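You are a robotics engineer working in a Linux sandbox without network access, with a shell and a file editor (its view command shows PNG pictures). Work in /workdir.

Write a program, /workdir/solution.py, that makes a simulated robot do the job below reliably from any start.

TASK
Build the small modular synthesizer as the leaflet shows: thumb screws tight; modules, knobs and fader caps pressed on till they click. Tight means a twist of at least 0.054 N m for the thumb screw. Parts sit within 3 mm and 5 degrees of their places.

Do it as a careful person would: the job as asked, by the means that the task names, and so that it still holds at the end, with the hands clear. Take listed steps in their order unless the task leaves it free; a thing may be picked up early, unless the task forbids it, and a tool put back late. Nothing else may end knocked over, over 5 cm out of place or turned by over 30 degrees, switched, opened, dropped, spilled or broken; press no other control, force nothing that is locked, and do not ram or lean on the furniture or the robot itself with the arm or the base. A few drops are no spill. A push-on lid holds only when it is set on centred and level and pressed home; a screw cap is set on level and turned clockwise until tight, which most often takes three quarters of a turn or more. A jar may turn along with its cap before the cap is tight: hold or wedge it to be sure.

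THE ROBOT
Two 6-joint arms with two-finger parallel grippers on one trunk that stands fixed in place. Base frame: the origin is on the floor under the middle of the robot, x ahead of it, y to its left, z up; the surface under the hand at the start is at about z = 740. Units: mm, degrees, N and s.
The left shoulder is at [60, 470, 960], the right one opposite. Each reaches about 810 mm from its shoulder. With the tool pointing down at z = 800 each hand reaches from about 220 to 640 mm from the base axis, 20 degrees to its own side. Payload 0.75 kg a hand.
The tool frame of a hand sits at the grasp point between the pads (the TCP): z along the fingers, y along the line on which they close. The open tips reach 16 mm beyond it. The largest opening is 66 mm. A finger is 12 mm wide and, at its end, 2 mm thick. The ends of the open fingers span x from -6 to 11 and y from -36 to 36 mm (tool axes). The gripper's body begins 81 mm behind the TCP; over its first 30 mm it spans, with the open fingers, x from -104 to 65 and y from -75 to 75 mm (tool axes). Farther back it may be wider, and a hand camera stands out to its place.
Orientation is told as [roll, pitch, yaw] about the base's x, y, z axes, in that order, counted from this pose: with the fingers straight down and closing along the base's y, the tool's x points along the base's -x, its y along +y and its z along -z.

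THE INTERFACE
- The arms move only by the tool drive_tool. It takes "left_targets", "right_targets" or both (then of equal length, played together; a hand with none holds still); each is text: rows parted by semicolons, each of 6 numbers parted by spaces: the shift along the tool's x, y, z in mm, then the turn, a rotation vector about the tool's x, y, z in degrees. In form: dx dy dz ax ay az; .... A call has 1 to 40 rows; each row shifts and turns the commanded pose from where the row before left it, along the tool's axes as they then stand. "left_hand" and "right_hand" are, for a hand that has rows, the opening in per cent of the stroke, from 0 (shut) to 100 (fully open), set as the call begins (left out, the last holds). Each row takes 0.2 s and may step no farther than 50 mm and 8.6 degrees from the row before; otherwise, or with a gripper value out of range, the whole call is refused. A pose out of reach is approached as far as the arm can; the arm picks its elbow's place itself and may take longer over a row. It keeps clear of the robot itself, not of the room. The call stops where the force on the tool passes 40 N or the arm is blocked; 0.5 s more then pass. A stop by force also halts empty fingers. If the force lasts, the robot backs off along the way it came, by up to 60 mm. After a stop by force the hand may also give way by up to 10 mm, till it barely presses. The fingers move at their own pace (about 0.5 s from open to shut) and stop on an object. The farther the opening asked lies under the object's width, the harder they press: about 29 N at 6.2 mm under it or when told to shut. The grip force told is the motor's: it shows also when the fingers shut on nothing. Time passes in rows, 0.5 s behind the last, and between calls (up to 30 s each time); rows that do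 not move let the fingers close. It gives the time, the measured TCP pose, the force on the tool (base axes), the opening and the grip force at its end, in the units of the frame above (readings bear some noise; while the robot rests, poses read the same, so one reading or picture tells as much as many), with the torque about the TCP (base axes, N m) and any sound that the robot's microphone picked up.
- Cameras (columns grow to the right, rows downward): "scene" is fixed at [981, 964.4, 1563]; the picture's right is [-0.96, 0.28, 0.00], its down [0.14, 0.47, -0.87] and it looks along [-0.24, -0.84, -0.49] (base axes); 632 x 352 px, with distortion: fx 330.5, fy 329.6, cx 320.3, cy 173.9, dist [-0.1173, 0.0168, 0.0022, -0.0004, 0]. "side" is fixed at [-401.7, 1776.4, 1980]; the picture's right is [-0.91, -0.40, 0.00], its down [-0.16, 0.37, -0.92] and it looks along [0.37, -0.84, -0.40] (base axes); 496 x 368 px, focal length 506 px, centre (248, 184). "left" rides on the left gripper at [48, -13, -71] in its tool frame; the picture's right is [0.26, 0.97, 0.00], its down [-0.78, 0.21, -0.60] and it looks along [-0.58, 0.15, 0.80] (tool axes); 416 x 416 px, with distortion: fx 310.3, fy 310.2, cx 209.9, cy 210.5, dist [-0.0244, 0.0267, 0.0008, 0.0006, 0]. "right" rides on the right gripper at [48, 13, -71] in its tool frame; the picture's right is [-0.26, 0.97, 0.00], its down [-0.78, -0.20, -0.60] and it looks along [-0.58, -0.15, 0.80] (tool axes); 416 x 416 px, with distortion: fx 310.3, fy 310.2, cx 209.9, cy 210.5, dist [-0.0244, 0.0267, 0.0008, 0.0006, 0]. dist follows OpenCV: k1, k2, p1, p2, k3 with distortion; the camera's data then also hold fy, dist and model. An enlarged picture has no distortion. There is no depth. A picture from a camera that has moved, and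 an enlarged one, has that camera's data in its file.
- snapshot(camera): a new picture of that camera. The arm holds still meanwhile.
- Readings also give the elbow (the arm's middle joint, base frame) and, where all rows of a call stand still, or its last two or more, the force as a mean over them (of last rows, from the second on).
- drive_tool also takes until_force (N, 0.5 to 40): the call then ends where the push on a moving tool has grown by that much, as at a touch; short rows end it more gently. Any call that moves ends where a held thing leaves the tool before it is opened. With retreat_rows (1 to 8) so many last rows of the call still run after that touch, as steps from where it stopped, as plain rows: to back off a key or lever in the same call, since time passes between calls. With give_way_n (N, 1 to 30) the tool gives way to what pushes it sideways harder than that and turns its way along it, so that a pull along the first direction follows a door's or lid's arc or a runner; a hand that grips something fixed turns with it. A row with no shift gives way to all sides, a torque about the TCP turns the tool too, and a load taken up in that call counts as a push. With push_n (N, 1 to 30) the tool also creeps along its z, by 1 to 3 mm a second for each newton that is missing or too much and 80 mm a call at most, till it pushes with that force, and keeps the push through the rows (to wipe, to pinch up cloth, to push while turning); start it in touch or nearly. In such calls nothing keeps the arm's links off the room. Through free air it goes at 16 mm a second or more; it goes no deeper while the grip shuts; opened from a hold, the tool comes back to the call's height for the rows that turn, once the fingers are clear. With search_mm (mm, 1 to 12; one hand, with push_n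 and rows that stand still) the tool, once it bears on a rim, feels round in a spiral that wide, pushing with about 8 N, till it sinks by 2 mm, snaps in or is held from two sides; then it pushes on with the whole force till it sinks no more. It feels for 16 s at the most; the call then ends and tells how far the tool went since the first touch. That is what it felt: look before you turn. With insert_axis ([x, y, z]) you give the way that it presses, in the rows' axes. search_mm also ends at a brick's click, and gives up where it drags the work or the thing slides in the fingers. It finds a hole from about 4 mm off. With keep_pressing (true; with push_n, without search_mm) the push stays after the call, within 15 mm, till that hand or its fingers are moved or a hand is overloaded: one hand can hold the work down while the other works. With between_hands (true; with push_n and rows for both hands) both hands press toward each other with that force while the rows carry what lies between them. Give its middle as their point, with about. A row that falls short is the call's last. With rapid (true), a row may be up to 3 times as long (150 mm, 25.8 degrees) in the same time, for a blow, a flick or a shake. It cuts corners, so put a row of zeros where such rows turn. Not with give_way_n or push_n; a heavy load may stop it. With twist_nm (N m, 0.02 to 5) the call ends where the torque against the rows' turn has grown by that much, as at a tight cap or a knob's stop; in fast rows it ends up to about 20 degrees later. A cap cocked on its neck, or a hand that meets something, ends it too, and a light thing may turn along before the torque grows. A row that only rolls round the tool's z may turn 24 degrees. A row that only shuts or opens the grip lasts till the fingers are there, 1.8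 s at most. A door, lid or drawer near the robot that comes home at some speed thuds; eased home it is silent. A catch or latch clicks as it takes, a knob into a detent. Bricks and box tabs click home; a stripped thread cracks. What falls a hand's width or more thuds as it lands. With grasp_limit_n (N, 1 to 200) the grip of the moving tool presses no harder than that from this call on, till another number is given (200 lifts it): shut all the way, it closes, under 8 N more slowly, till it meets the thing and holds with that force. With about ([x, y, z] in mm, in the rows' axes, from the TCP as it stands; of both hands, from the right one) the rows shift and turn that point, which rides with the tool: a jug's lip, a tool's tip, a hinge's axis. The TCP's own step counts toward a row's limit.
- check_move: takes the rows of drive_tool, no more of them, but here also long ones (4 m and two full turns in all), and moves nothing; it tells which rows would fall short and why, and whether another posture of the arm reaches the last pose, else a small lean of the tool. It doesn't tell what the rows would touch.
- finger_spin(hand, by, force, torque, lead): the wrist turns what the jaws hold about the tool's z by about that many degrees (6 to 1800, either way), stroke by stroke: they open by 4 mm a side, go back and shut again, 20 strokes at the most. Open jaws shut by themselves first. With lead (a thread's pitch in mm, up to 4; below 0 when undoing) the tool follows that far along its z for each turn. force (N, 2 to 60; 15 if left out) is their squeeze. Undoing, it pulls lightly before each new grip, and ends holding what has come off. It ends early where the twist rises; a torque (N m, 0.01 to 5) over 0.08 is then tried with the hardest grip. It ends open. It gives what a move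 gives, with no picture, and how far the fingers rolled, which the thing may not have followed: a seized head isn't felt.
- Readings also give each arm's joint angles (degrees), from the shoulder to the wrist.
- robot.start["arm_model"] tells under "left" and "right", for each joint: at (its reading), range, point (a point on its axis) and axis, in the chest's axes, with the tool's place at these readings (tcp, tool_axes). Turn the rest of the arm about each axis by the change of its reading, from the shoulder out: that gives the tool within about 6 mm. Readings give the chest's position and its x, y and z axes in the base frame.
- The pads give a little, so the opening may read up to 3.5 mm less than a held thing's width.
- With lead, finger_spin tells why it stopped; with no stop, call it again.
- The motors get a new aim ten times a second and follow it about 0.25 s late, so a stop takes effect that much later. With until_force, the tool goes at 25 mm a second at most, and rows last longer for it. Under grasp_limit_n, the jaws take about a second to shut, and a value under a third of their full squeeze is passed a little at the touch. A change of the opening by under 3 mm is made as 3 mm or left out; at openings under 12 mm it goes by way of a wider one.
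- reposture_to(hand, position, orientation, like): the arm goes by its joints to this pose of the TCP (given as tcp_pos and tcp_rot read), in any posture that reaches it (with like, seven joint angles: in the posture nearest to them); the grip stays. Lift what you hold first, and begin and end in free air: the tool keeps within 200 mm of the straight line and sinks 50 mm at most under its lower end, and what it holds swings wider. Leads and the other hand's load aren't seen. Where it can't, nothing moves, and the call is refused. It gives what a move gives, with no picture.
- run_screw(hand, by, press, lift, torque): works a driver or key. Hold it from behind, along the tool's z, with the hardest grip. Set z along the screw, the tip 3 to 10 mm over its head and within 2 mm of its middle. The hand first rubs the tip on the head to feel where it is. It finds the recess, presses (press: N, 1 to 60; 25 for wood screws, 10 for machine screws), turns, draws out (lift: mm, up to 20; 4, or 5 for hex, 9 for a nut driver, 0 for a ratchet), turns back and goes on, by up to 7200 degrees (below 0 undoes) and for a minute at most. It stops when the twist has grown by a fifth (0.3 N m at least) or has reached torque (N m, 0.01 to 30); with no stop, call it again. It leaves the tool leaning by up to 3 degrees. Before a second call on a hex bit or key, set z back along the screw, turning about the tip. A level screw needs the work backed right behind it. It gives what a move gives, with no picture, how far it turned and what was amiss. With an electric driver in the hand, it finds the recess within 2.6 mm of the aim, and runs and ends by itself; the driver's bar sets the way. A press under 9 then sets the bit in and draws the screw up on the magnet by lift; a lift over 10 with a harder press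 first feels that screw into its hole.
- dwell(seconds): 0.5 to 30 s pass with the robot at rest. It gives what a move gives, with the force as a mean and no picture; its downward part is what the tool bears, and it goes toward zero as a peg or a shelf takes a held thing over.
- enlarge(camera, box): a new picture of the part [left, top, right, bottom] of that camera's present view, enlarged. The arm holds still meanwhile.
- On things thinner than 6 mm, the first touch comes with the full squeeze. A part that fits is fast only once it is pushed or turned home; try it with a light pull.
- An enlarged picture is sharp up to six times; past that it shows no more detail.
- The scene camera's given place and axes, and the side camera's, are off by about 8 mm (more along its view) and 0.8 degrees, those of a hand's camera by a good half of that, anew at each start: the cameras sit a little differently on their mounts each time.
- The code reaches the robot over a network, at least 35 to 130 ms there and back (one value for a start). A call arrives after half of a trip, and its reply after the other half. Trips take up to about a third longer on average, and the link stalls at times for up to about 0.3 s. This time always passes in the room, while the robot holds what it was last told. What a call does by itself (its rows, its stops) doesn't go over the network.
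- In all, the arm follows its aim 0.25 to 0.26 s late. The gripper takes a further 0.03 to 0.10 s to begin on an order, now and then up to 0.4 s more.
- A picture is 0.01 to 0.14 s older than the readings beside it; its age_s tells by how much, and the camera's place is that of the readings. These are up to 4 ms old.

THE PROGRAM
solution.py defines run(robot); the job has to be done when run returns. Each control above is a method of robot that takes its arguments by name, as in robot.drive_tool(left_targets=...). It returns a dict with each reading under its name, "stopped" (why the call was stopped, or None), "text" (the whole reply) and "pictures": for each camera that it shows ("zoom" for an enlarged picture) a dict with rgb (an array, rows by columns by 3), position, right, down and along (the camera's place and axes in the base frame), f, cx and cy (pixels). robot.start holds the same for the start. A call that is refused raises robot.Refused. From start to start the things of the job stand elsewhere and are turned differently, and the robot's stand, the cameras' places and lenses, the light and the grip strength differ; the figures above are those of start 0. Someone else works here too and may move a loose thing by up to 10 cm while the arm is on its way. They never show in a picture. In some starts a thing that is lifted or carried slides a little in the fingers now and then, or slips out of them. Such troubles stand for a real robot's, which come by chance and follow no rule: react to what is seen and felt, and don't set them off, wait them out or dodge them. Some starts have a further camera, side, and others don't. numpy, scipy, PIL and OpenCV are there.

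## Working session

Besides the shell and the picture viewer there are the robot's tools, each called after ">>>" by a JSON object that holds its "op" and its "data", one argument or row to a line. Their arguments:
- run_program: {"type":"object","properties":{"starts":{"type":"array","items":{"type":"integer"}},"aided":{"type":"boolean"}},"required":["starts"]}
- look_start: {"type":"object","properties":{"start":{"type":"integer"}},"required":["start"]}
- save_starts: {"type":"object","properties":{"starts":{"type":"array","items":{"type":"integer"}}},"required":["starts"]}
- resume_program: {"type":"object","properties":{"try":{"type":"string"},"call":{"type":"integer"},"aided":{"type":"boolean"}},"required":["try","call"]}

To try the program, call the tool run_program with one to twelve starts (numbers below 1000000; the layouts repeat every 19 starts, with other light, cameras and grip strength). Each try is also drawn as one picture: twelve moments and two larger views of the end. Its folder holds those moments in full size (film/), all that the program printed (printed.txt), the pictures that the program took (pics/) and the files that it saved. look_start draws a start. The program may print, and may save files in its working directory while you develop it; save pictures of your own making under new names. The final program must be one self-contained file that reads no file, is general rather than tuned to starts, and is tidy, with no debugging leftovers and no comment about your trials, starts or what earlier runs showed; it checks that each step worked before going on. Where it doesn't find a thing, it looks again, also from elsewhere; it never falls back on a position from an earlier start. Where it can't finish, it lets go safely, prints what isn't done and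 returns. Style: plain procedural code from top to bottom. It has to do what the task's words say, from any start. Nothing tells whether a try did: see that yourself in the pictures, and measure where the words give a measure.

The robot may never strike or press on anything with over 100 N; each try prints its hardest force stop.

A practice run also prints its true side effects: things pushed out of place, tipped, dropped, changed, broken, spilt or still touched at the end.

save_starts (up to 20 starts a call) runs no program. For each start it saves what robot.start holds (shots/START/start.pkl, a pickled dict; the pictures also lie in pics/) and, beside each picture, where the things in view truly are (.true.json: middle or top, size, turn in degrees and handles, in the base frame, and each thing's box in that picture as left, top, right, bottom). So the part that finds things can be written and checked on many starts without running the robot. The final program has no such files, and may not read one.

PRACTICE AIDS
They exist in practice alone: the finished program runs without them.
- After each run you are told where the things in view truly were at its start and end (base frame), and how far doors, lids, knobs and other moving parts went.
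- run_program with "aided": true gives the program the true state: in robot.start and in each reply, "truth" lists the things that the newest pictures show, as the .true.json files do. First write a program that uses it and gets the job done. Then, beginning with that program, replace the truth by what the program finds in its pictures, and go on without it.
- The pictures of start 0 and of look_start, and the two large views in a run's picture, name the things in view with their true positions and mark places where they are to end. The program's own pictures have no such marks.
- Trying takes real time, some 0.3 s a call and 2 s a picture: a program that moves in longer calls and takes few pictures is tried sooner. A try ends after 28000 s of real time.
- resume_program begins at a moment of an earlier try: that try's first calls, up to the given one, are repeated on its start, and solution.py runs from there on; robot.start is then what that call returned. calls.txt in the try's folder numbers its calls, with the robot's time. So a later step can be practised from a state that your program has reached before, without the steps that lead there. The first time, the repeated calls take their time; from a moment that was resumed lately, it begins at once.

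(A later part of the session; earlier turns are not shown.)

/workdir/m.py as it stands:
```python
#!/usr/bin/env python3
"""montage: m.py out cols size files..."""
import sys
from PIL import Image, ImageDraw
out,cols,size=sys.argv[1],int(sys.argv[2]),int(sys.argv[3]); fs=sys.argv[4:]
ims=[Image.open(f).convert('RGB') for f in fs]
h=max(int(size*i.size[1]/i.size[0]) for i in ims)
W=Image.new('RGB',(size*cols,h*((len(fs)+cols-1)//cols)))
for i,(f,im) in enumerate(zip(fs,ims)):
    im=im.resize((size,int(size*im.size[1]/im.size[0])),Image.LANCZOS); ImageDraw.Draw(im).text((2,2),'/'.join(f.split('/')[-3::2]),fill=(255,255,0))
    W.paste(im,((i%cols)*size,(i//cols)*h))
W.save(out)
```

View /tmp/a.png

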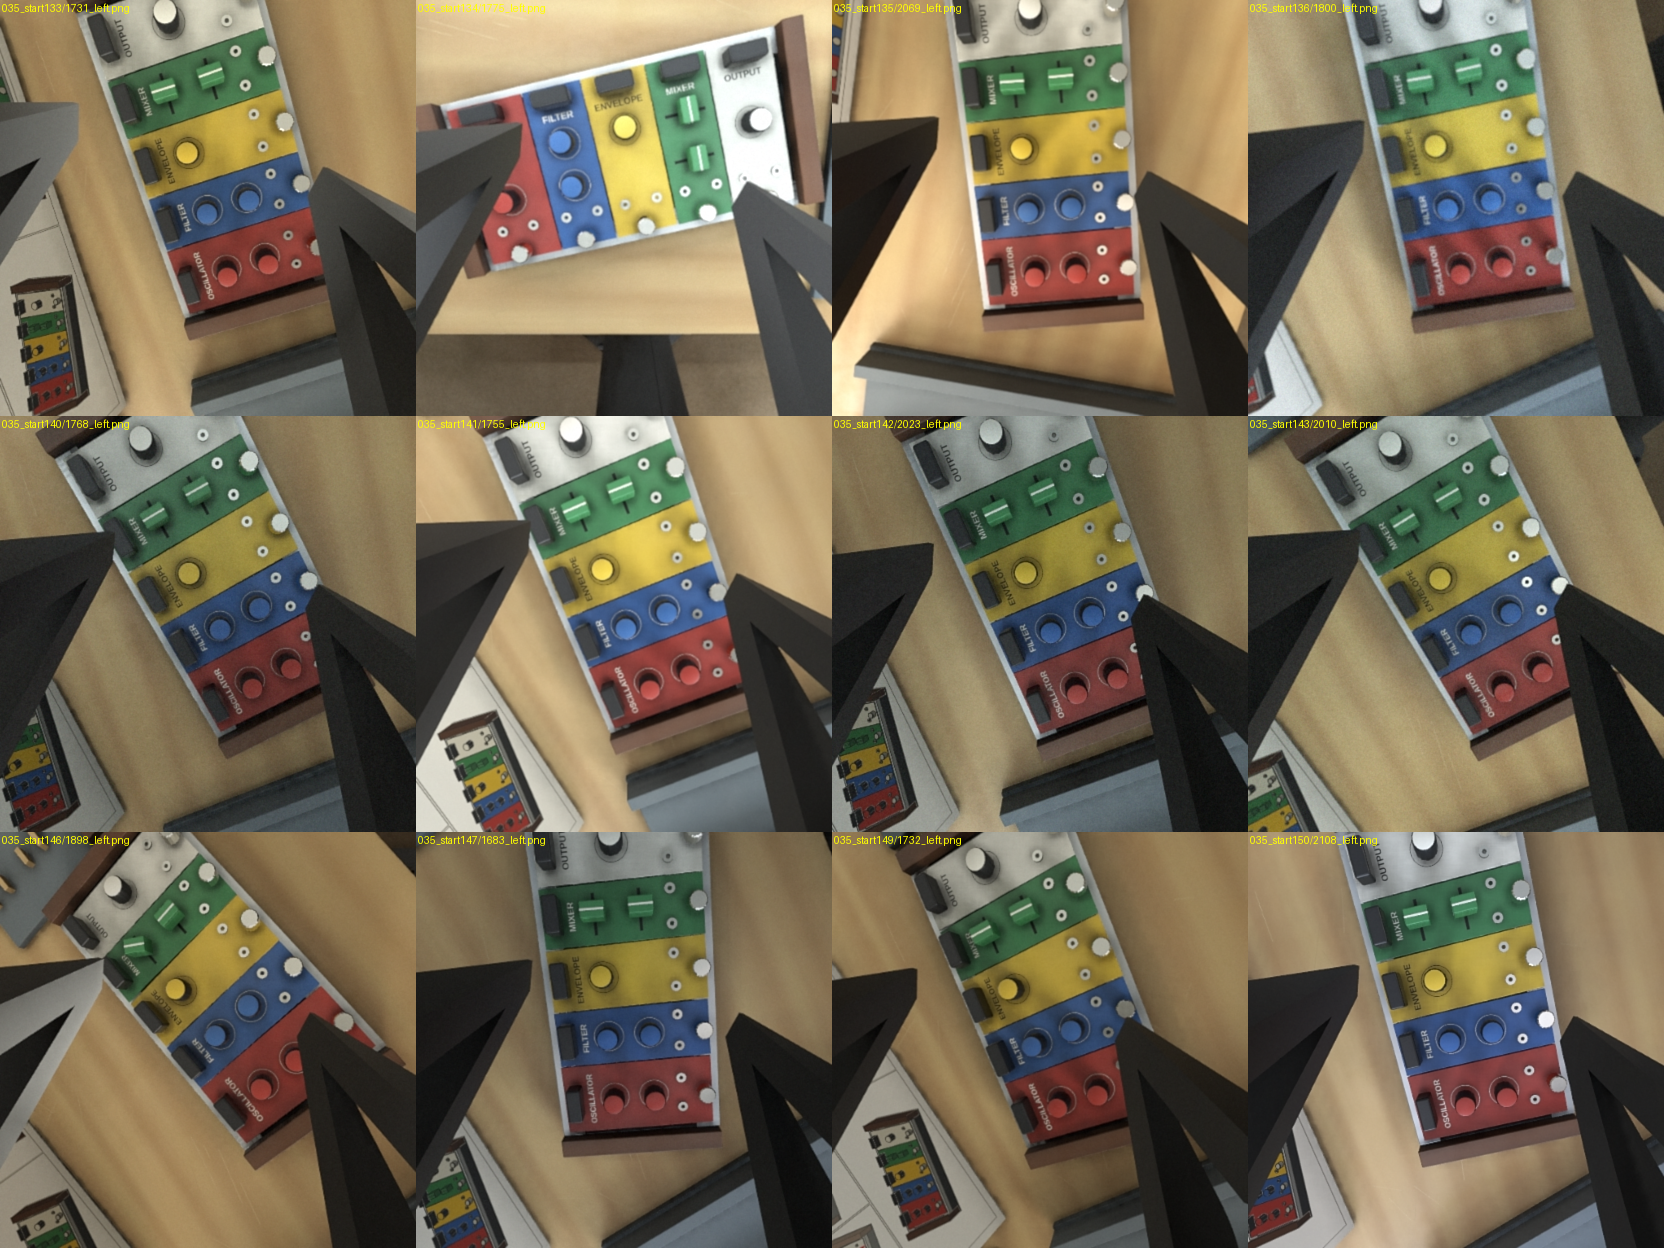

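```bash
cd /workdir; cat src/90_job.py
```

```text
# ---------------------------------------------------------------- the job

PRESS_POINTS = {'cheek': (0, 0, 23), 'module': (0, 3, 0), 'white module': (0, 18, 0), 'knob': (0, 0, 8), 'cap': (0, 0, 8)}


def leaflet_steps():
    """Each part with its seat on the case, in the leaflet's order."""
    steps = [('cheek', pose(at=(141 * s, 0, 31))) for s in (1, -1)]
    steps += [(colour + ' module', module_seat(colour)) for colour in MODULES]
    steps += [('screw', module_seat(colour) @ pose(at=(0, SCREW_Y, 8.5))) for colour in MODULES]
    for colour in sorted(MODULES, key=lambda colour: colour == 'green'):
        steps += [('cap' if colour == 'green' else colour + ' knob', module_seat(colour) @ pose(at=(0, y, 10))) for y in MODULES[colour][2]]
    return steps


def sits(thing, seat, height):
    """Whether a thing is known to be on a seat, no higher than that over it."""
    shift = off_seat(thing, world.case, seat)[:3]
    return thing.known and norm(shift[:2]) < 3 and shift[2] < height and angle_between(placed(thing)[:3, 2], Z) < 3 + 150 / extent(thing)


def next_carry(things, seat):
    """The handiest of some like things, and how to carry it toward a seat. If none can be grasped, one is drawn clear."""
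    goal = placed(world.case) @ seat
    found = sorted((thing for thing in things if thing.known),
                   key=lambda thing: norm((placed(thing) - goal)[:3, 3]) - 500 * placed(thing)[2, 2])
    for thing in found:
        put(thing, rested(scenery(surroundings([thing])), thing, placed(thing)), leeway(thing, 0.7))
        carry = plan(thing, goal)
        if carry:
            return thing, carry
    if not found:
        raise Mishap(f'no {things[0].name} is found')
    drag_clear(found[0])
    raise Mishap(f"the {things[0].name} couldn't be grasped where it lay")


def find_lost(things):
    find_moved()
    for thing in things:
        if not thing.known:
            find_again(thing)


def fetch(things, seat):
    """Gets one of some like things into a hand, grasped so that it can go on a seat; on the way it may be set down."""
    for _ in range(8):
        thing, carry = next_carry(things, seat)
        target = inv(placed(world.case)) @ carry.target
        if pick_up(thing, carry):
            if carry.final:
                return thing, carry, target
            set_down(carry.arm, carry.target, carry.release)
            things = [thing]
        find_lost(things)
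    raise Mishap(f"the {things[0].name} can't be turned the right way")


def set_on(things, seat):
    """Sets one of some like things on a seat and gives that one. One that was set there before is taken to be there
    still unless it is seen elsewhere: making it fast will tell."""
    case, height = world.case, MOUTHS[things[0].family] - 2
    find_lost(things)
    for thing in things:
        threaded = thing.turns > 1 and norm(off_seat(thing, case, seat)[:2]) < 8
        if sits(thing, seat, height) or thing.seat is seat and (threaded or not thing.known):
            return thing
        thing.seat = None
    thing, carry, target = fetch(things, seat)
    if not insert(carry.arm, case, target):
        raise Mishap(f"the {thing.name} doesn't go in")
    if thing.family in ('knob', 'cap'):
        push(carry.arm, 16, thing.pose[:3, 3])
    let_go(carry.arm, carry.release)
    put(thing, placed(case) @ shifted(target, 4.5 * Z * (thing.family == 'screw')), leeway(thing, 1), case)
    loosen(case, leeway(case, 1))
    thing.seat, thing.known = seat, watch(carry.arm, thing)
    log('LEFT', thing.name, off_seat(thing, case, target), world.clicked)  # dev
    find_moved()
    if not (world.clicked or sits(thing, seat, height)) and examine(carry.arm, thing, placed(thing)) and not sits(thing, seat, height):
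        raise Mishap(f"the {thing.name} isn't on its seat")
    return thing


def install(kind, seat):
    """Sets a loose thing of a kind on its seat and makes it fast. From then on it is a part of the case."""
    case = world.case
    thing = set_on([thing for thing in named(kind) if thing.seat is None or thing.seat is seat], seat)
    put(thing, placed(thing), leeway(thing, 1), case)
    thing.seat, point = seat, PRESS_POINTS.get(kind, PRESS_POINTS.get(thing.family))
    if kind == 'screw':
        fast = tighten(thing)
    elif kind == 'cheek':
        fast = abs(press(apply(seat, point), 12)) < 4
    else:
        for most in (30, 33):
            if not world.clicked:
                press(apply(seat, point), most)
        fast = world.clicked
    thing.known = False
    if not fast:
        raise Mishap(f"the {kind} isn't fast")
    case.shape = joined(case.shape, thing.shape, seat[:3, 3])


def move_case(goal):
    find_moved()
    if norm(step_between(placed(world.case), goal)) > 20 and not in_the_way(goal):
        drag_case(goal)


def bring_case_near(for_modules):
    """Slides the case to where it is best worked on, unless it still is there."""
    find_moved()
    if for_modules not in world.work_poses or norm(step_between(placed(world.case), world.work_poses[for_modules])) > 35:
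        world.work_poses[for_modules] = work_pose(for_modules)
        move_case(world.work_poses[for_modules])


def free_hand(arm):
    """Puts back what the hand still holds, opens it and lifts it clear."""
    thing = arm.holds
    if lost_hold(arm):
        put(thing, placed(thing), 0)
        arm.holds, thing.known = None, False
    drive(arm, [arm.links.angles])
    if arm.holds:
        rise(arm, 35)
        if not (in_rack(thing.lay) and works(set_down, arm, thing.lay, arm.width + 9)) and arm.holds:
            lay_aside(arm)
    elif placed(arm.tool)[2, 3] < SAFE_HEIGHT:
        set_grip(arm, arm.width + 9)
        rise(arm, 50)


def works(step, *arguments):
    """Carries out a step and tells whether it went without a mishap."""
    try:
        step(*arguments)
    except (Mishap, world.robot.Refused) as trouble:
        print('Mishap:', trouble)
        log('MISHAP', trouble)  # dev
        return False
    return True


def persist(tries, step, *arguments):
    """Tries a step till it works, and frees the hands after each mishap."""
    for _ in range(tries):
        if works(step, *arguments):
            return True
        for arm in world.arms:
            any(works(free_hand, arm) for _ in range(3))
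    return False


def assemble(steps):
    """Takes steps off the list as they are done, till one doesn't work in several tries."""
    failures = 0
    while steps and failures < (3 if world.case.missed else 10):
        kind, seat = steps[0]
        log('STEP', 20 - len(steps), kind)  # dev
        if kind != 'cheek':
            persist(2, bring_case_near, kind.endswith('module'))
        failures = 0 if persist(1, install, kind, seat) else failures + 1
        if not failures:
            del steps[0]
            checkpoint('s%d' % (20 - len(steps)))  # dev


def run(robot):
    steps = leaflet_steps()
    for _ in range(3):
        begin(robot)
        if persist(1, survey):
            world.home = placed(world.case)
            checkpoint('survey')  # dev
            assemble(steps)
            break
    finish(steps)


def finish(steps):
    """Puts the synthesizer back where the case stood, takes the hands away and tells what is left to do."""
    if all(kind != 'cheek' for kind, _ in steps):
        persist(3, move_case, world.home)
    for arm in world.arms:
        persist(2, park, arm)
    print('Not done: ' + ', '.join(kind for kind, _ in steps) if steps else 'The synthesizer is built.')
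```

```bash
cd /workdir; cat src/80_hands.py
```

```text
# ---------------------------------------------------------------- handling a thing

MOUTHS = {'cheek': 18, 'module': 12, 'screw': 10, 'knob': 12.5, 'cap': 12.5}  # how far over its seat a part first meets it
SEARCH = [np.zeros(3)] * 3 + [reach * about(2, 140 * k)[:, 0] * [1.7, 0.7, 0] for k, reach in enumerate(np.linspace(1.2, 2.6, 8))]
PINCH_PLAY = np.array([0.6, 0.25, 0.6, 1.5, 3, 1.5])  # how a thing may shift between the fingers


def watch(arm, thing, point=None):
    """Updates the model from a picture taken where the arm is, a close one of a small thing or of a point.
    Tells whether the thing may be where it is thought to be."""
    view = picture(arm, placed(thing)[:3, 3] if extent(thing) < 30 else point, 90)
    observe(view)
    for doubted in poorly_seen([world.case] + [thing] * (thing is not world.case), 0.66):
        if not (doubted is arm.holds and doubted.family == 'cheek'):  # too little of a held cheek shows
            refit(view, doubted)
    log_watch(arm, thing, view)  # dev
    return not thing.missed


def watch_case(arm, point=None):
    loosen(world.case, leeway(world.case, 1.5))
    if not watch(arm, world.case, point):
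        raise Mishap('the case has moved')


def close_in(arm, T, distances, way=Z):
    for distance in distances:
        nudge(arm, shifted(T, distance * way))
        if bears(arm):
            return
    creep(arm, T, 1.2, tries=3)


def rise(arm, height):
    glide(arm, shifted(placed(arm.tool), height * Z))


def pick_up(thing, carry):
    """Grasps and lifts a thing as planned. Gives False, with nothing touched, if the plan has to be made anew."""
    arm, way = carry.arm, way_out(carry.tool)
    thing.pose = before = min(thing.pose @ twins(thing.family), key=lambda T: norm(step_between(T @ carry.grasp, carry.tool)[3:]))
    park(other_arm(arm))
    travel(arm, shifted(carry.tool, 45 * way), carry.opening)
    loosen(thing, leeway(thing, 1) * [1, 1, 0.3, 0.3, 0.3, 1])
    thing.known = watch(arm, thing)
    moved = step_between(before, placed(thing)) * (1 if extent(thing) > 30 else [1, 1, 1, 0, 0, 1])
    if not thing.known or norm(moved * [1, 1, 1, 0.5, 0.5, 0.5]) > 6:
        return False
    T = nudged(before, moved) @ inv(before) @ carry.tool
    close_in(arm, shifted(T, 15 * way), (15, 4, 0), way)
    close_in(arm, T, (7, 0), way)
    if miss_of(arm, T)[2] > -3:
        set_grip(arm, 0)
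    log('GRIP', thing.name, arm.width, carry.width, miss_of(arm, T))  # dev
    if not -4 < arm.width - carry.width < (2.5 if extent(thing) > 30 else 0.7):
        thing.known = False
        raise Mishap(f'the grasp of the {thing.name} failed')
    pinch = inv(placed(arm.tool)) @ placed(thing) @ carry.grasp @ pose(at=TIP)
    squared = nudged(pinch, np.r_[-Y * pinch[1, 3], np.cross(pinch[:3, 1], Y) / DEG])
    arm.holds, thing.lay, thing.width, thing.seat, thing.turns = thing, placed(thing), carry.width, None, 0
    put(thing, placed(arm.tool) @ squared @ inv(carry.grasp @ pose(at=TIP)), PINCH_PLAY, arm.tool)
    watch(arm, thing)
    rise(arm, 40)
    world.clicked = False
    return True


def check_hold(arm, play=1.0):
    loosen(arm.holds, play * PINCH_PLAY)
    return watch(arm, arm.holds)


def ease(arm):
    """Takes the pressure off whatever the tool bears on."""
    if bears(arm):
        drive(arm, np.linspace(arm.aim, arm.links.angles, 3)[1:])
    relax(arm)


def let_go(arm, opening):
    ease(arm)
    thing, arm.holds = arm.holds, None
    put(thing, placed(thing), leeway(thing, 1.5))
    set_grip(arm, opening)
    rise(arm, max(45, apply(placed(thing), thing.shape['corners'])[..., 2].max() + 18 - apply(placed(arm.tool), TIP)[2]))


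def lower(arm, T):
    """Brings the held thing to a pose from above, till it bears on what is under it."""
    thing = arm.holds
    travel(arm, shifted(T @ inv(thing.pose), 25 * Z))
    check_hold(arm)
    for height in (12, *np.arange(4, -12, -2.5)):
        nudge(arm, shifted(T @ inv(thing.pose), height * Z))
        if bears(arm):
            break
    log('LAID', step_between(T, placed(thing)))  # dev


def tool_for(arm, parent, seat, offset):
    """The tool's pose that has the held thing at an offset from its seat on a parent."""
    return placed(parent) @ shifted(seat, offset) @ inv(arm.holds.pose)


def off_seat(thing, parent, seat):
    return step_between(seat, inv(placed(parent)) @ placed(thing))


def peck(arm, parent, seat, offset):
    """Lowers the held thing toward its seat till it bears on something. Tells whether it is felt and seen to have gone in."""
    thing, mouth = arm.holds, MOUTHS[arm.holds.family]
    point, inside = apply(thing.pose, -10 * Z), 9 if thing.family == 'cheek' else mouth - 3.7
    creep(arm, tool_for(arm, parent, seat, offset + (mouth + 3) * Z), 0.7, point, 5)
    height = off_seat(thing, parent, seat)[2]
    while not bears(arm) and height > -8:
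        height = min(height, off_seat(thing, parent, seat)[2] + 1) - (2 if height > mouth - 4 else 3.5)
        nudge(arm, tool_for(arm, parent, seat, offset + height * Z), point)
        log('      rel', off_seat(thing, parent, seat))  # dev
    log('PECK', thing.name, offset, off_seat(thing, parent, seat), arm.force.round())  # dev
    if world.clicked or not -6.5 < off_seat(thing, parent, seat)[2] < inside:
        return world.clicked
    return check_hold(arm) and off_seat(thing, parent, seat)[2] < inside + 1 and angle_between(placed(thing)[:3, 2], Z) < 14


def insert(arm, parent, seat):
    """Brings the held thing over its seat and pecks at that, farther and farther around, and most of all along the
    fingers' faces, where the camera judges worst. Tells whether it went in. A cheek comes down clear of the case first."""
    family, doubts = arm.holds.family, 0
    mouth, outward = MOUTHS[family] * Z, 7 * np.sign(seat[0, 3]) * X * (family == 'cheek')
    for _ in range(3):
        travel(arm, tool_for(arm, parent, seat, mouth + 32 * Z + outward))
        loosen(parent, leeway(parent, 1))
        check_hold(arm)
        if not parent.missed:
            break
        find_moved()
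    facing = about(2, heading((inv(placed(parent)) @ placed(arm.tool))[:3, 1]) + 90)
    for offset in SEARCH:
        T = tool_for(arm, parent, seat, mouth / 2)
        if strain(angles_for(arm, T), 1.5) == np.inf or room(arm, obstacles(arm), T, arm.width) < -4:
            break
        for height, share in ((22, 1), (13, 1), (7, 0.5)) if family == 'cheek' else ((11, 0),):
            nudge(arm, tool_for(arm, parent, seat, mouth + height * Z + share * outward))
        loosen(parent, leeway(parent, 0.5))
        doubts += not check_hold(arm, 0.6) or parent.missed
        if doubts > 2:
            break
        if angle_between(placed(arm.holds)[:3, 2], Z) < 12 and peck(arm, parent, seat, facing @ offset):
            return True
        nudge(arm, shifted(placed(arm.tool), 7 * Z))
    return False


def in_rack(T):
    return cdist([apply(T, -8.5 * Z)], apply(placed(named('board')[0]), RACK_HOLES)).min() < 6


def set_down(arm, T, opening):
    """Leaves the held thing at a pose for the time being; a screw may go into a hole of the rack."""
    thing, board = arm.holds, named('board')[0]
    if not in_rack(T):
        lower(arm, T)
    elif not insert(arm, board, inv(placed(board)) @ T):
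        raise Mishap("the screw doesn't go into the rack")
    let_go(arm, opening)
    thing.known = watch(arm, thing)


def lay_aside(arm):
    """Lays the held thing on a free part of the table: the way up that it lay, or else as it hangs from the upright hand."""
    thing, scene = arm.holds, scenery(surroundings([world.table]))
    turns = about(2, ANY)[:, None] @ np.array([thing.lay[:3, :3], POINTING_DOWN @ thing.pose[:3, :3]])
    poses, outside = np.array([pose(turns, spot) for spot in free_spots(scene, extent(thing))]), skin(thing.shape['corners'], 25)
    poses[..., 2, 3] += TABLE_TOP - apply(poses, outside)[..., 2].min(-1)
    gaps = np.minimum(clearance(scene, apply(poses, outside), 30), apply(poses, outside)[..., 0] - world.edge).min(-1)
    costs = reach_costs(poses @ inv(thing.pose), 2)[world.arms.index(arm)] + [0, 1.3] + (np.maximum(25 - gaps, 0) / 8) ** 2
    set_down(arm, poses.reshape(-1, 4, 4)[costs.argmin()], arm.width + 13)
    thing.known = False


def push(arm, most, point=TIP):
    """Pushes straight down with a point of the tool, harder and harder, till a click or that many newtons."""
    for _ in range(14):
        if world.clicked or arm.force[2] > most or norm(arm.force) > most + 3:
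            break
        effect = jacobian(arm.links.angles + arm.links.offsets, point)
        drive(arm, [arm.aim - 3.5 * effect[2] / (1000 * DEG * STIFFNESS)] * 3)


def handiest(tools, costs):
    """The arm and the one of some poses of the tool that cost least. The other arm makes way."""
    side, k = np.unravel_index(costs.argmin(), costs.shape)
    if costs[side, k] == np.inf:
        raise Mishap('no arm reaches the place')
    park(world.arms[1 - side])
    return world.arms[side], tools[k]


def hover(arm, T, opening):
    """Brings the tool over a pose at the case and looks. Gives that pose as the case is now seen to stand."""
    on_case = inv(placed(world.case)) @ T
    travel(arm, shifted(T, 38 * Z), opening)
    watch_case(arm)
    return placed(world.case) @ on_case


def press(point, most):
    """Presses on a point of the case with the shut fingertips of the arm that reaches it best. Tells how far over it they ended."""
    R = about(2, np.arange(0, 360, 15))[:, None] @ about(0, np.arange(-30, 31, 10)) @ POINTING_DOWN
    tools = placed(world.case) @ pose(R.reshape(-1, 3, 3), point) @ pose(at=-TIP)
    costs = reach_costs(tools, 12) + [np.nan_to_num(norm(angles_for(arm, tools) - arm.links.angles, axis=1)) / 200 for arm in world.arms]
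    costs += np.maximum(3 - room(world.left, scenery(surroundings()), shifted(tools, 4 * Z), 0), 0)
    arm, T = handiest(tools, costs)
    T = hover(arm, T, 0)
    close_in(arm, T, (18, 8, 3, *range(0, -10, -2)))
    if miss_of(arm, T)[2] < 2.2:  # else there is nothing to press on
        push(arm, most)
    log('PRESSED', world.clicked, arm.name, miss_of(arm, T), arm.force)  # dev
    height = -miss_of(arm, T)[2]
    ease(arm)
    rise(arm, 40)
    return height


def way_into_the_open(scene, points, length, bearings):
    """The level shift of a length that gains some points the most room without running them into anything or off the table."""
    ways = length * about(2, bearings)[:, :, 0]
    gaps = clearance(scene, points + ways[:, None, None] * np.reshape((0.25, 0.5, 0.9, 1.4), (4, 1, 1)), 12)
    ends = points.mean(0) + ways
    costs = -np.sqrt(gaps.clip(0)).mean((1, 2)) - 0.2 * gaps.min(2).clip(-4, 0).mean(1) + (ends[:, 0] < world.edge + length)
    return ways[np.argmin(costs + norm(ends - nearest_arm(points[0]).shoulder[:3, 3], axis=1).clip(540) / 150)]


def drag_clear(thing):
    """Draws a thing that lies too close to others into the open, with the fingertips pressing on its top.
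    A round one is rolled."""
    T, scene = placed(thing), scenery(surroundings([thing]))
    points = apply(T, thing.shape['marks'][:, :3])
    top, turned = np.array([*T[:2, 3], points[:, 2].max()]), heading(T[:3, 2] if abs(T[2, 2]) < 0.7 else T[:3, 1])
    rolls = thing.family in ('screw', 'knob') and abs(T[2, 2]) < 0.7
    length, bearings = (13, (turned + 90, turned - 90)) if rolls else (13 + extent(thing) / 2, FINE)
    way = way_into_the_open(scene, points[points[:, 2] > points[:, 2].min() + 3], length, bearings)
    R = about(2, (turned, turned + 180))[:, None] @ about(1, (-20, 0, 20)) @ POINTING_DOWN
    tools = pose(R.reshape(-1, 3, 3), top) @ pose(at=-TIP)
    arm, tool = handiest(tools, reach_costs(tools, 6) + np.maximum(3 - room(world.left, scene, shifted(tools, 4 * Z), 8), 0))
    travel(arm, shifted(tool, 40 * Z), 25)
    watch(arm, thing)
    set_grip(arm, 8)
    close_in(arm, shifted(tool, (placed(thing) - T)[:3, 3]), (22, 10, 4, 4, *range(2, -6, -2)))
    log('DRAG', where(thing), way, miss_of(arm, tool), arm.force)  # dev
    thing.known, end = False, angles_for(arm, shifted(placed(arm.tool), way))
    for share in (1, 0.7, 0.7):  # the soft joints have to be aimed beyond the end
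        drive(arm, np.linspace(arm.aim, arm.aim + share * np.nan_to_num(end - arm.links.angles), 7)[1:])
    ease(arm)
    rise(arm, 45)


def roll(arm, angle, step=23.5, **options):
    """Turns the wrist alone."""
    return drive(arm, np.linspace(arm.aim, [*arm.aim[:5], angle], int(abs(angle - arm.aim[5]) / step) + 2)[1:], **options)


def stroke(arm, screw, head, slowly):
    """Grips a screw's head and turns it by up to nearly a turn. Tells whether it stopped the wrist or rolled out of the grip."""
    roll(arm, -160)
    put(screw, placed(screw), (0.3, 0.3, 1, 0.5, 0.5, 0), world.case)
    watch_case(arm, placed(screw)[:3, 3])
    axis = np.array([2.6 if slowly else 1.2, 0, TIP[2]])
    level = about(2, heading(-placed(arm.tool)[:3, 0])) @ POINTING_DOWN
    creep(arm, pose(level, apply(placed(world.case), head)) @ pose(at=-axis), 0.8, axis, 4)
    set_grip(arm, 6.5)
    if arm.width < 9.5:
        screw.known = False
        raise Mishap('the screw is not between the fingers')
    reply = roll(arm, -5, 4, twist_nm=0.07) if slowly else roll(arm, 160, twist_nm=0.05)
    screw.turns += (arm.links.angles[5] + 160) / 360
    resisted = 'torque' in (reply['stopped'] or '') or arm.width < 9.5
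    log('STROKE', arm.name, arm.links.angles[5].round(), int(resisted), arm.width, off_seat(screw, world.case, screw.seat))  # dev
    set_grip(arm, 24)
    return resisted


def tighten(screw):
    """Turns a screw in. Once it resists, two slow strokes have to meet 0.07 N m. Tells whether they did with the screw down,
    which is felt if it has made too few turns for that."""
    head = apply(screw.seat, -2 * Z)
    tools = pose(about(2, np.arange(0, 360, 10)) @ POINTING_DOWN, apply(placed(world.case), head) + TIP * Z)
    costs = reach_costs(tools, 0) + [np.nan_to_num(abs(angles_for(arm, tools)[:, 5] + 140)) / 100 + norm(miss_of(arm, tools[0])) / 1500
                                     for arm in world.arms]
    (arm, T), stops = handiest(tools, costs), 0
    close_in(arm, hover(arm, T, 26), (18, 8))
    for _ in range(16):
        stops = stops + 1 if stroke(arm, screw, head, stops > 0) else stops * (screw.turns > 5.5)
        if stops == 3:
            break
    rise(arm, 40)
    return stops == 3 and (screw.turns > 5.5 or press(apply(screw.seat, 5.5 * Z), 8) < 2)


def drag_case(goal):
    """Slides the case to a goal, with a hand on each cheek."""
    case, grasps, holds = world.case, grasps_of('cheek'), []
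    cheeks = sorted(named('cheek'), key=lambda cheek: cheek.seat[0, 3])
    park(world.right)
    for side, (arm, cheek) in enumerate(zip(world.arms, cheeks)):
        here, there = (station(cheek, T @ cheek.seat, grasps, 4) for T in (placed(case), goal))
        costs = here.costs[side] + there.costs[side] + 99 * (apply(grasps.poses, TIP)[:, 2] < 14)
        if costs.min() > 99:
            raise Mishap('the case is out of reach')
        close_in(arm, hover(arm, shifted(here.tools[np.unravel_index(costs.argmin(), costs.shape)], 3 * Z), 27), (22, 10, 0))
        set_grip(arm, 0)
        if arm.width < 12:
            raise Mishap('the grasp of the case failed')
        holds.append(inv(placed(case)) @ placed(arm.tool))
    for T in [*case_way(goal), goal]:
        left, right = (np.linspace(arm.aim, angles_for(arm, T @ hold) + 0.7 * (arm.aim - arm.links.angles), 6)[1:]
                       for arm, hold in zip(world.arms, holds))
        rows, world.right.aim = rows_of(world.right, right), right[-1]
        put(case, T, leeway(case, 8))
        drive(world.left, left, right_targets='; '.join(rows))
        log('   drag', [miss_of(arm, T @ hold) for arm, hold in zip(world.arms, holds)], world.right.force)  # dev
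    for arm in world.arms:
        drive(arm, [arm.links.angles])
        set_grip(arm, 22)
        rise(arm, 45)
    look(world.left, goal[:3, 3], 300)
```

```bash
cd /workdir; ls runs/035_start135/pics/*.png | sort -V | tail -75 | xargs -n1 basename | tr '\n' ' '; sed -n 1600,1720p runs/035_start135/calls.txt | cut -c1-150
```

```text
1457_zoom.png 1467_zoom.png 1470_zoom.png 1472_zoom.png 1488_zoom.png 1491_zoom.png 1498_zoom.png 1501_zoom.png 1503_zoom.png 1516_zoom.png 1522_zoom.png 1525_zoom.png 1533_zoom.png 1536_zoom.png 1538_zoom.png 1550_zoom.png 1555_zoom.png 1558_zoom.png 1565_zoom.png 1568_zoom.png 1571_zoom.png 1579_zoom.png 1583_zoom.png 1585_right.png 1597_zoom.png 1604_zoom.png 1608_zoom.png 1616_zoom.png 1619_zoom.png 1629_zoom.png 1632_zoom.png 1634_zoom.png 1644_zoom.png 1649_zoom.png 1651_right.png 1667_right.png 1687_zoom.png 1689_zoom.png 1691_right.png 1707_right.png 1728_zoom.png 1730_zoom.png 1732_right.png 1748_right.png 1769_zoom.png 1771_zoom.png 1773_right.png 1787_right.png 1807_zoom.png 1809_zoom.png 1811_right.png 1826_right.png 1845_zoom.png 1847_zoom.png 1849_right.png 1864_right.png 1884_zoom.png 1886_zoom.png 1888_right.png 1903_right.png 1924_zoom.png 1926_zoom.png 1928_right.png 1944_right.png 1964_zoom.png 1966_zoom.png 1969_right.png 1984_right.png 2004_zoom.png 2006_zoom.png 2008_right.png 2023_right.png 2042_left.png 2048_right.png 2069_left.png 1600 2099.0 s drive_tool
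1601 2100.0 s drive_tool
1602 2100.9 s drive_tool
1603 2101.9 s drive_tool
1604 2103.1 s drive_tool
1605 2104.2 s drive_tool
1606 2105.4 s drive_tool
1607 2106.5 s drive_tool
1608 2107.7 s drive_tool
1609 2108.9 s drive_tool
1610 2110.0 s drive_tool
1611 2111.0 s drive_tool
1612 2112.8 s drive_tool
1613 2113.5 s drive_tool
1614 2114.3 s drive_tool
1615 2115.5 s drive_tool
1616 2117.4 s drive_tool
1617 2119.0 s drive_tool
1618 2119.1 s enlarge
1619 2121.7 s drive_tool
1620 2121.8 s enlarge
1621 2126.3 s drive_tool
1622 2126.4 s snapshot
1623 2127.8 s drive_tool
1624 2128.8 s drive_tool
1625 2129.7 s drive_tool
1626 2130.7 s drive_tool
1627 2131.7 s drive_tool
1628 2132.8 s drive_tool
1629 2134.0 s drive_tool
1630 2135.2 s drive_tool
1631 2136.3 s drive_tool
1632 2137.5 s drive_tool
1633 2138.6 s drive_tool
1634 2139.8 s drive_tool
1635 2140.8 s drive_tool
1636 2142.5 s drive_tool
1637 2143.6 s drive_tool
1638 2143.7 s snapshot
1639 2145.2 s drive_tool
1640 2146.2 s drive_tool
1641 2147.1 s drive_tool
1642 2148.1 s drive_tool
1643 2149.1 s drive_tool
1644 2150.2 s drive_tool
1645 2151.4 s drive_tool
1646 2152.6 s drive_tool
1647 2153.7 s drive_tool
1648 2154.9 s drive_tool
1649 2156.1 s drive_tool
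1650 2157.2 s drive_tool
1651 2158.4 s drive_tool
1652 2159.4 s drive_tool
1653 2160.9 s drive_tool
1654 2161.7 s drive_tool
1655 2162.7 s drive_tool
1656 2163.8 s drive_tool
1657 2165.8 s drive_tool
1658 2167.0 s drive_tool
1659 2167.0 s enlarge
1660 2169.8 s drive_tool
1661 2169.9 s enlarge
1662 2174.8 s drive_tool
1663 2174.8 s snapshot
1664 2176.2 s drive_tool
1665 2177.2 s drive_tool
1666 2178.2 s drive_tool
1667 2179.1 s drive_tool
1668 2180.1 s drive_tool
1669 2181.2 s drive_tool
1670 2182.4 s drive_tool
1671 2183.6 s drive_tool
1672 2184.7 s drive_tool
1673 2185.9 s drive_tool
1674 2187.1 s drive_tool
1675 2188.2 s drive_tool
1676 2189.2 s drive_tool
1677 2190.9 s drive_tool
1678 2192.0 s drive_tool
1679 2192.1 s snapshot
1680 2193.4 s drive_tool
1681 2194.4 s drive_tool
1682 2195.4 s drive_tool
1683 2196.3 s drive_tool
1684 2197.3 s drive_tool
1685 2198.2 s drive_tool
1686 2199.4 s drive_tool
1687 2200.6 s drive_tool
1688 2201.7 s drive_tool
1689 2202.9 s drive_tool
1690 2204.1 s drive_tool
1691 2205.2 s drive_tool
1692 2206.2 s drive_tool
1693 2207.8 s drive_tool
1694 2208.5 s drive_tool
1695 2209.3 s drive_tool
1696 2210.4 s drive_tool
1697 2212.4 s drive_tool
1698 2213.6 s drive_tool
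1699 2213.7 s enlarge
1700 2216.2 s drive_tool
1701 2216.2 s enlarge
1702 2220.6 s drive_tool
1703 2220.7 s snapshot
1704 2222.1 s drive_tool
1705 2223.2 s drive_tool
1706 2224.2 s drive_tool
1707 2225.2 s drive_tool
1708 2226.5 s drive_tool
1709 2227.7 s drive_tool
1710 2228.8 s drive_tool
1711 2230.0 s drive_tool
1712 2231.2 s drive_tool
1713 2232.3 s drive_tool
1714 2233.3 s drive_tool
1715 2235.1 s drive_tool
1716 2236.2 s drive_tool
1717 2236.2 s snapshot
1718 2237.6 s drive_tool
1719 2238.8 s drive_tool
1720 2239.7 s drive_tool
```

```bash
cd /workdir; p=runs/035_start135/pics; python3 m.py /tmp/a.png 4 416 $p/1579_zoom.png $p/1583_zoom.png $p/1585_right.png $p/1616_zoom.png $p/1619_zoom.png $p/1629_zoom.png $p/1632_zoom.png $p/1634_zoom.png $p/1644_zoom.png $p/1649_zoom.png $p/1651_right.png $p/1667_right.png $p/1687_zoom.png $p/1689_zoom.png $p/2004_zoom.png $p/2006_zoom.png; ls runs | tail -30; ls runs/035* -d | head -20
```

```text
032_start111
032_start112
032_start95
032_start96
032_start97
033_start117
033_start118
033_start119
033_start120
033_start123
033_start124
033_start125
033_start126
033_start127
033_start129
033_start131
033_start132
034_start127
035_start133
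035_start134
035_start135
035_start136
035_start140
035_start141
035_start142
035_start143
035_start146
035_start147
035_start149
035_start150
runs/035_start133
runs/035_start134
runs/035_start135
runs/035_start136
runs/035_start140
runs/035_start141
runs/035_start142
runs/035_start143
runs/035_start146
runs/035_start147
runs/035_start149
runs/035_start150
```

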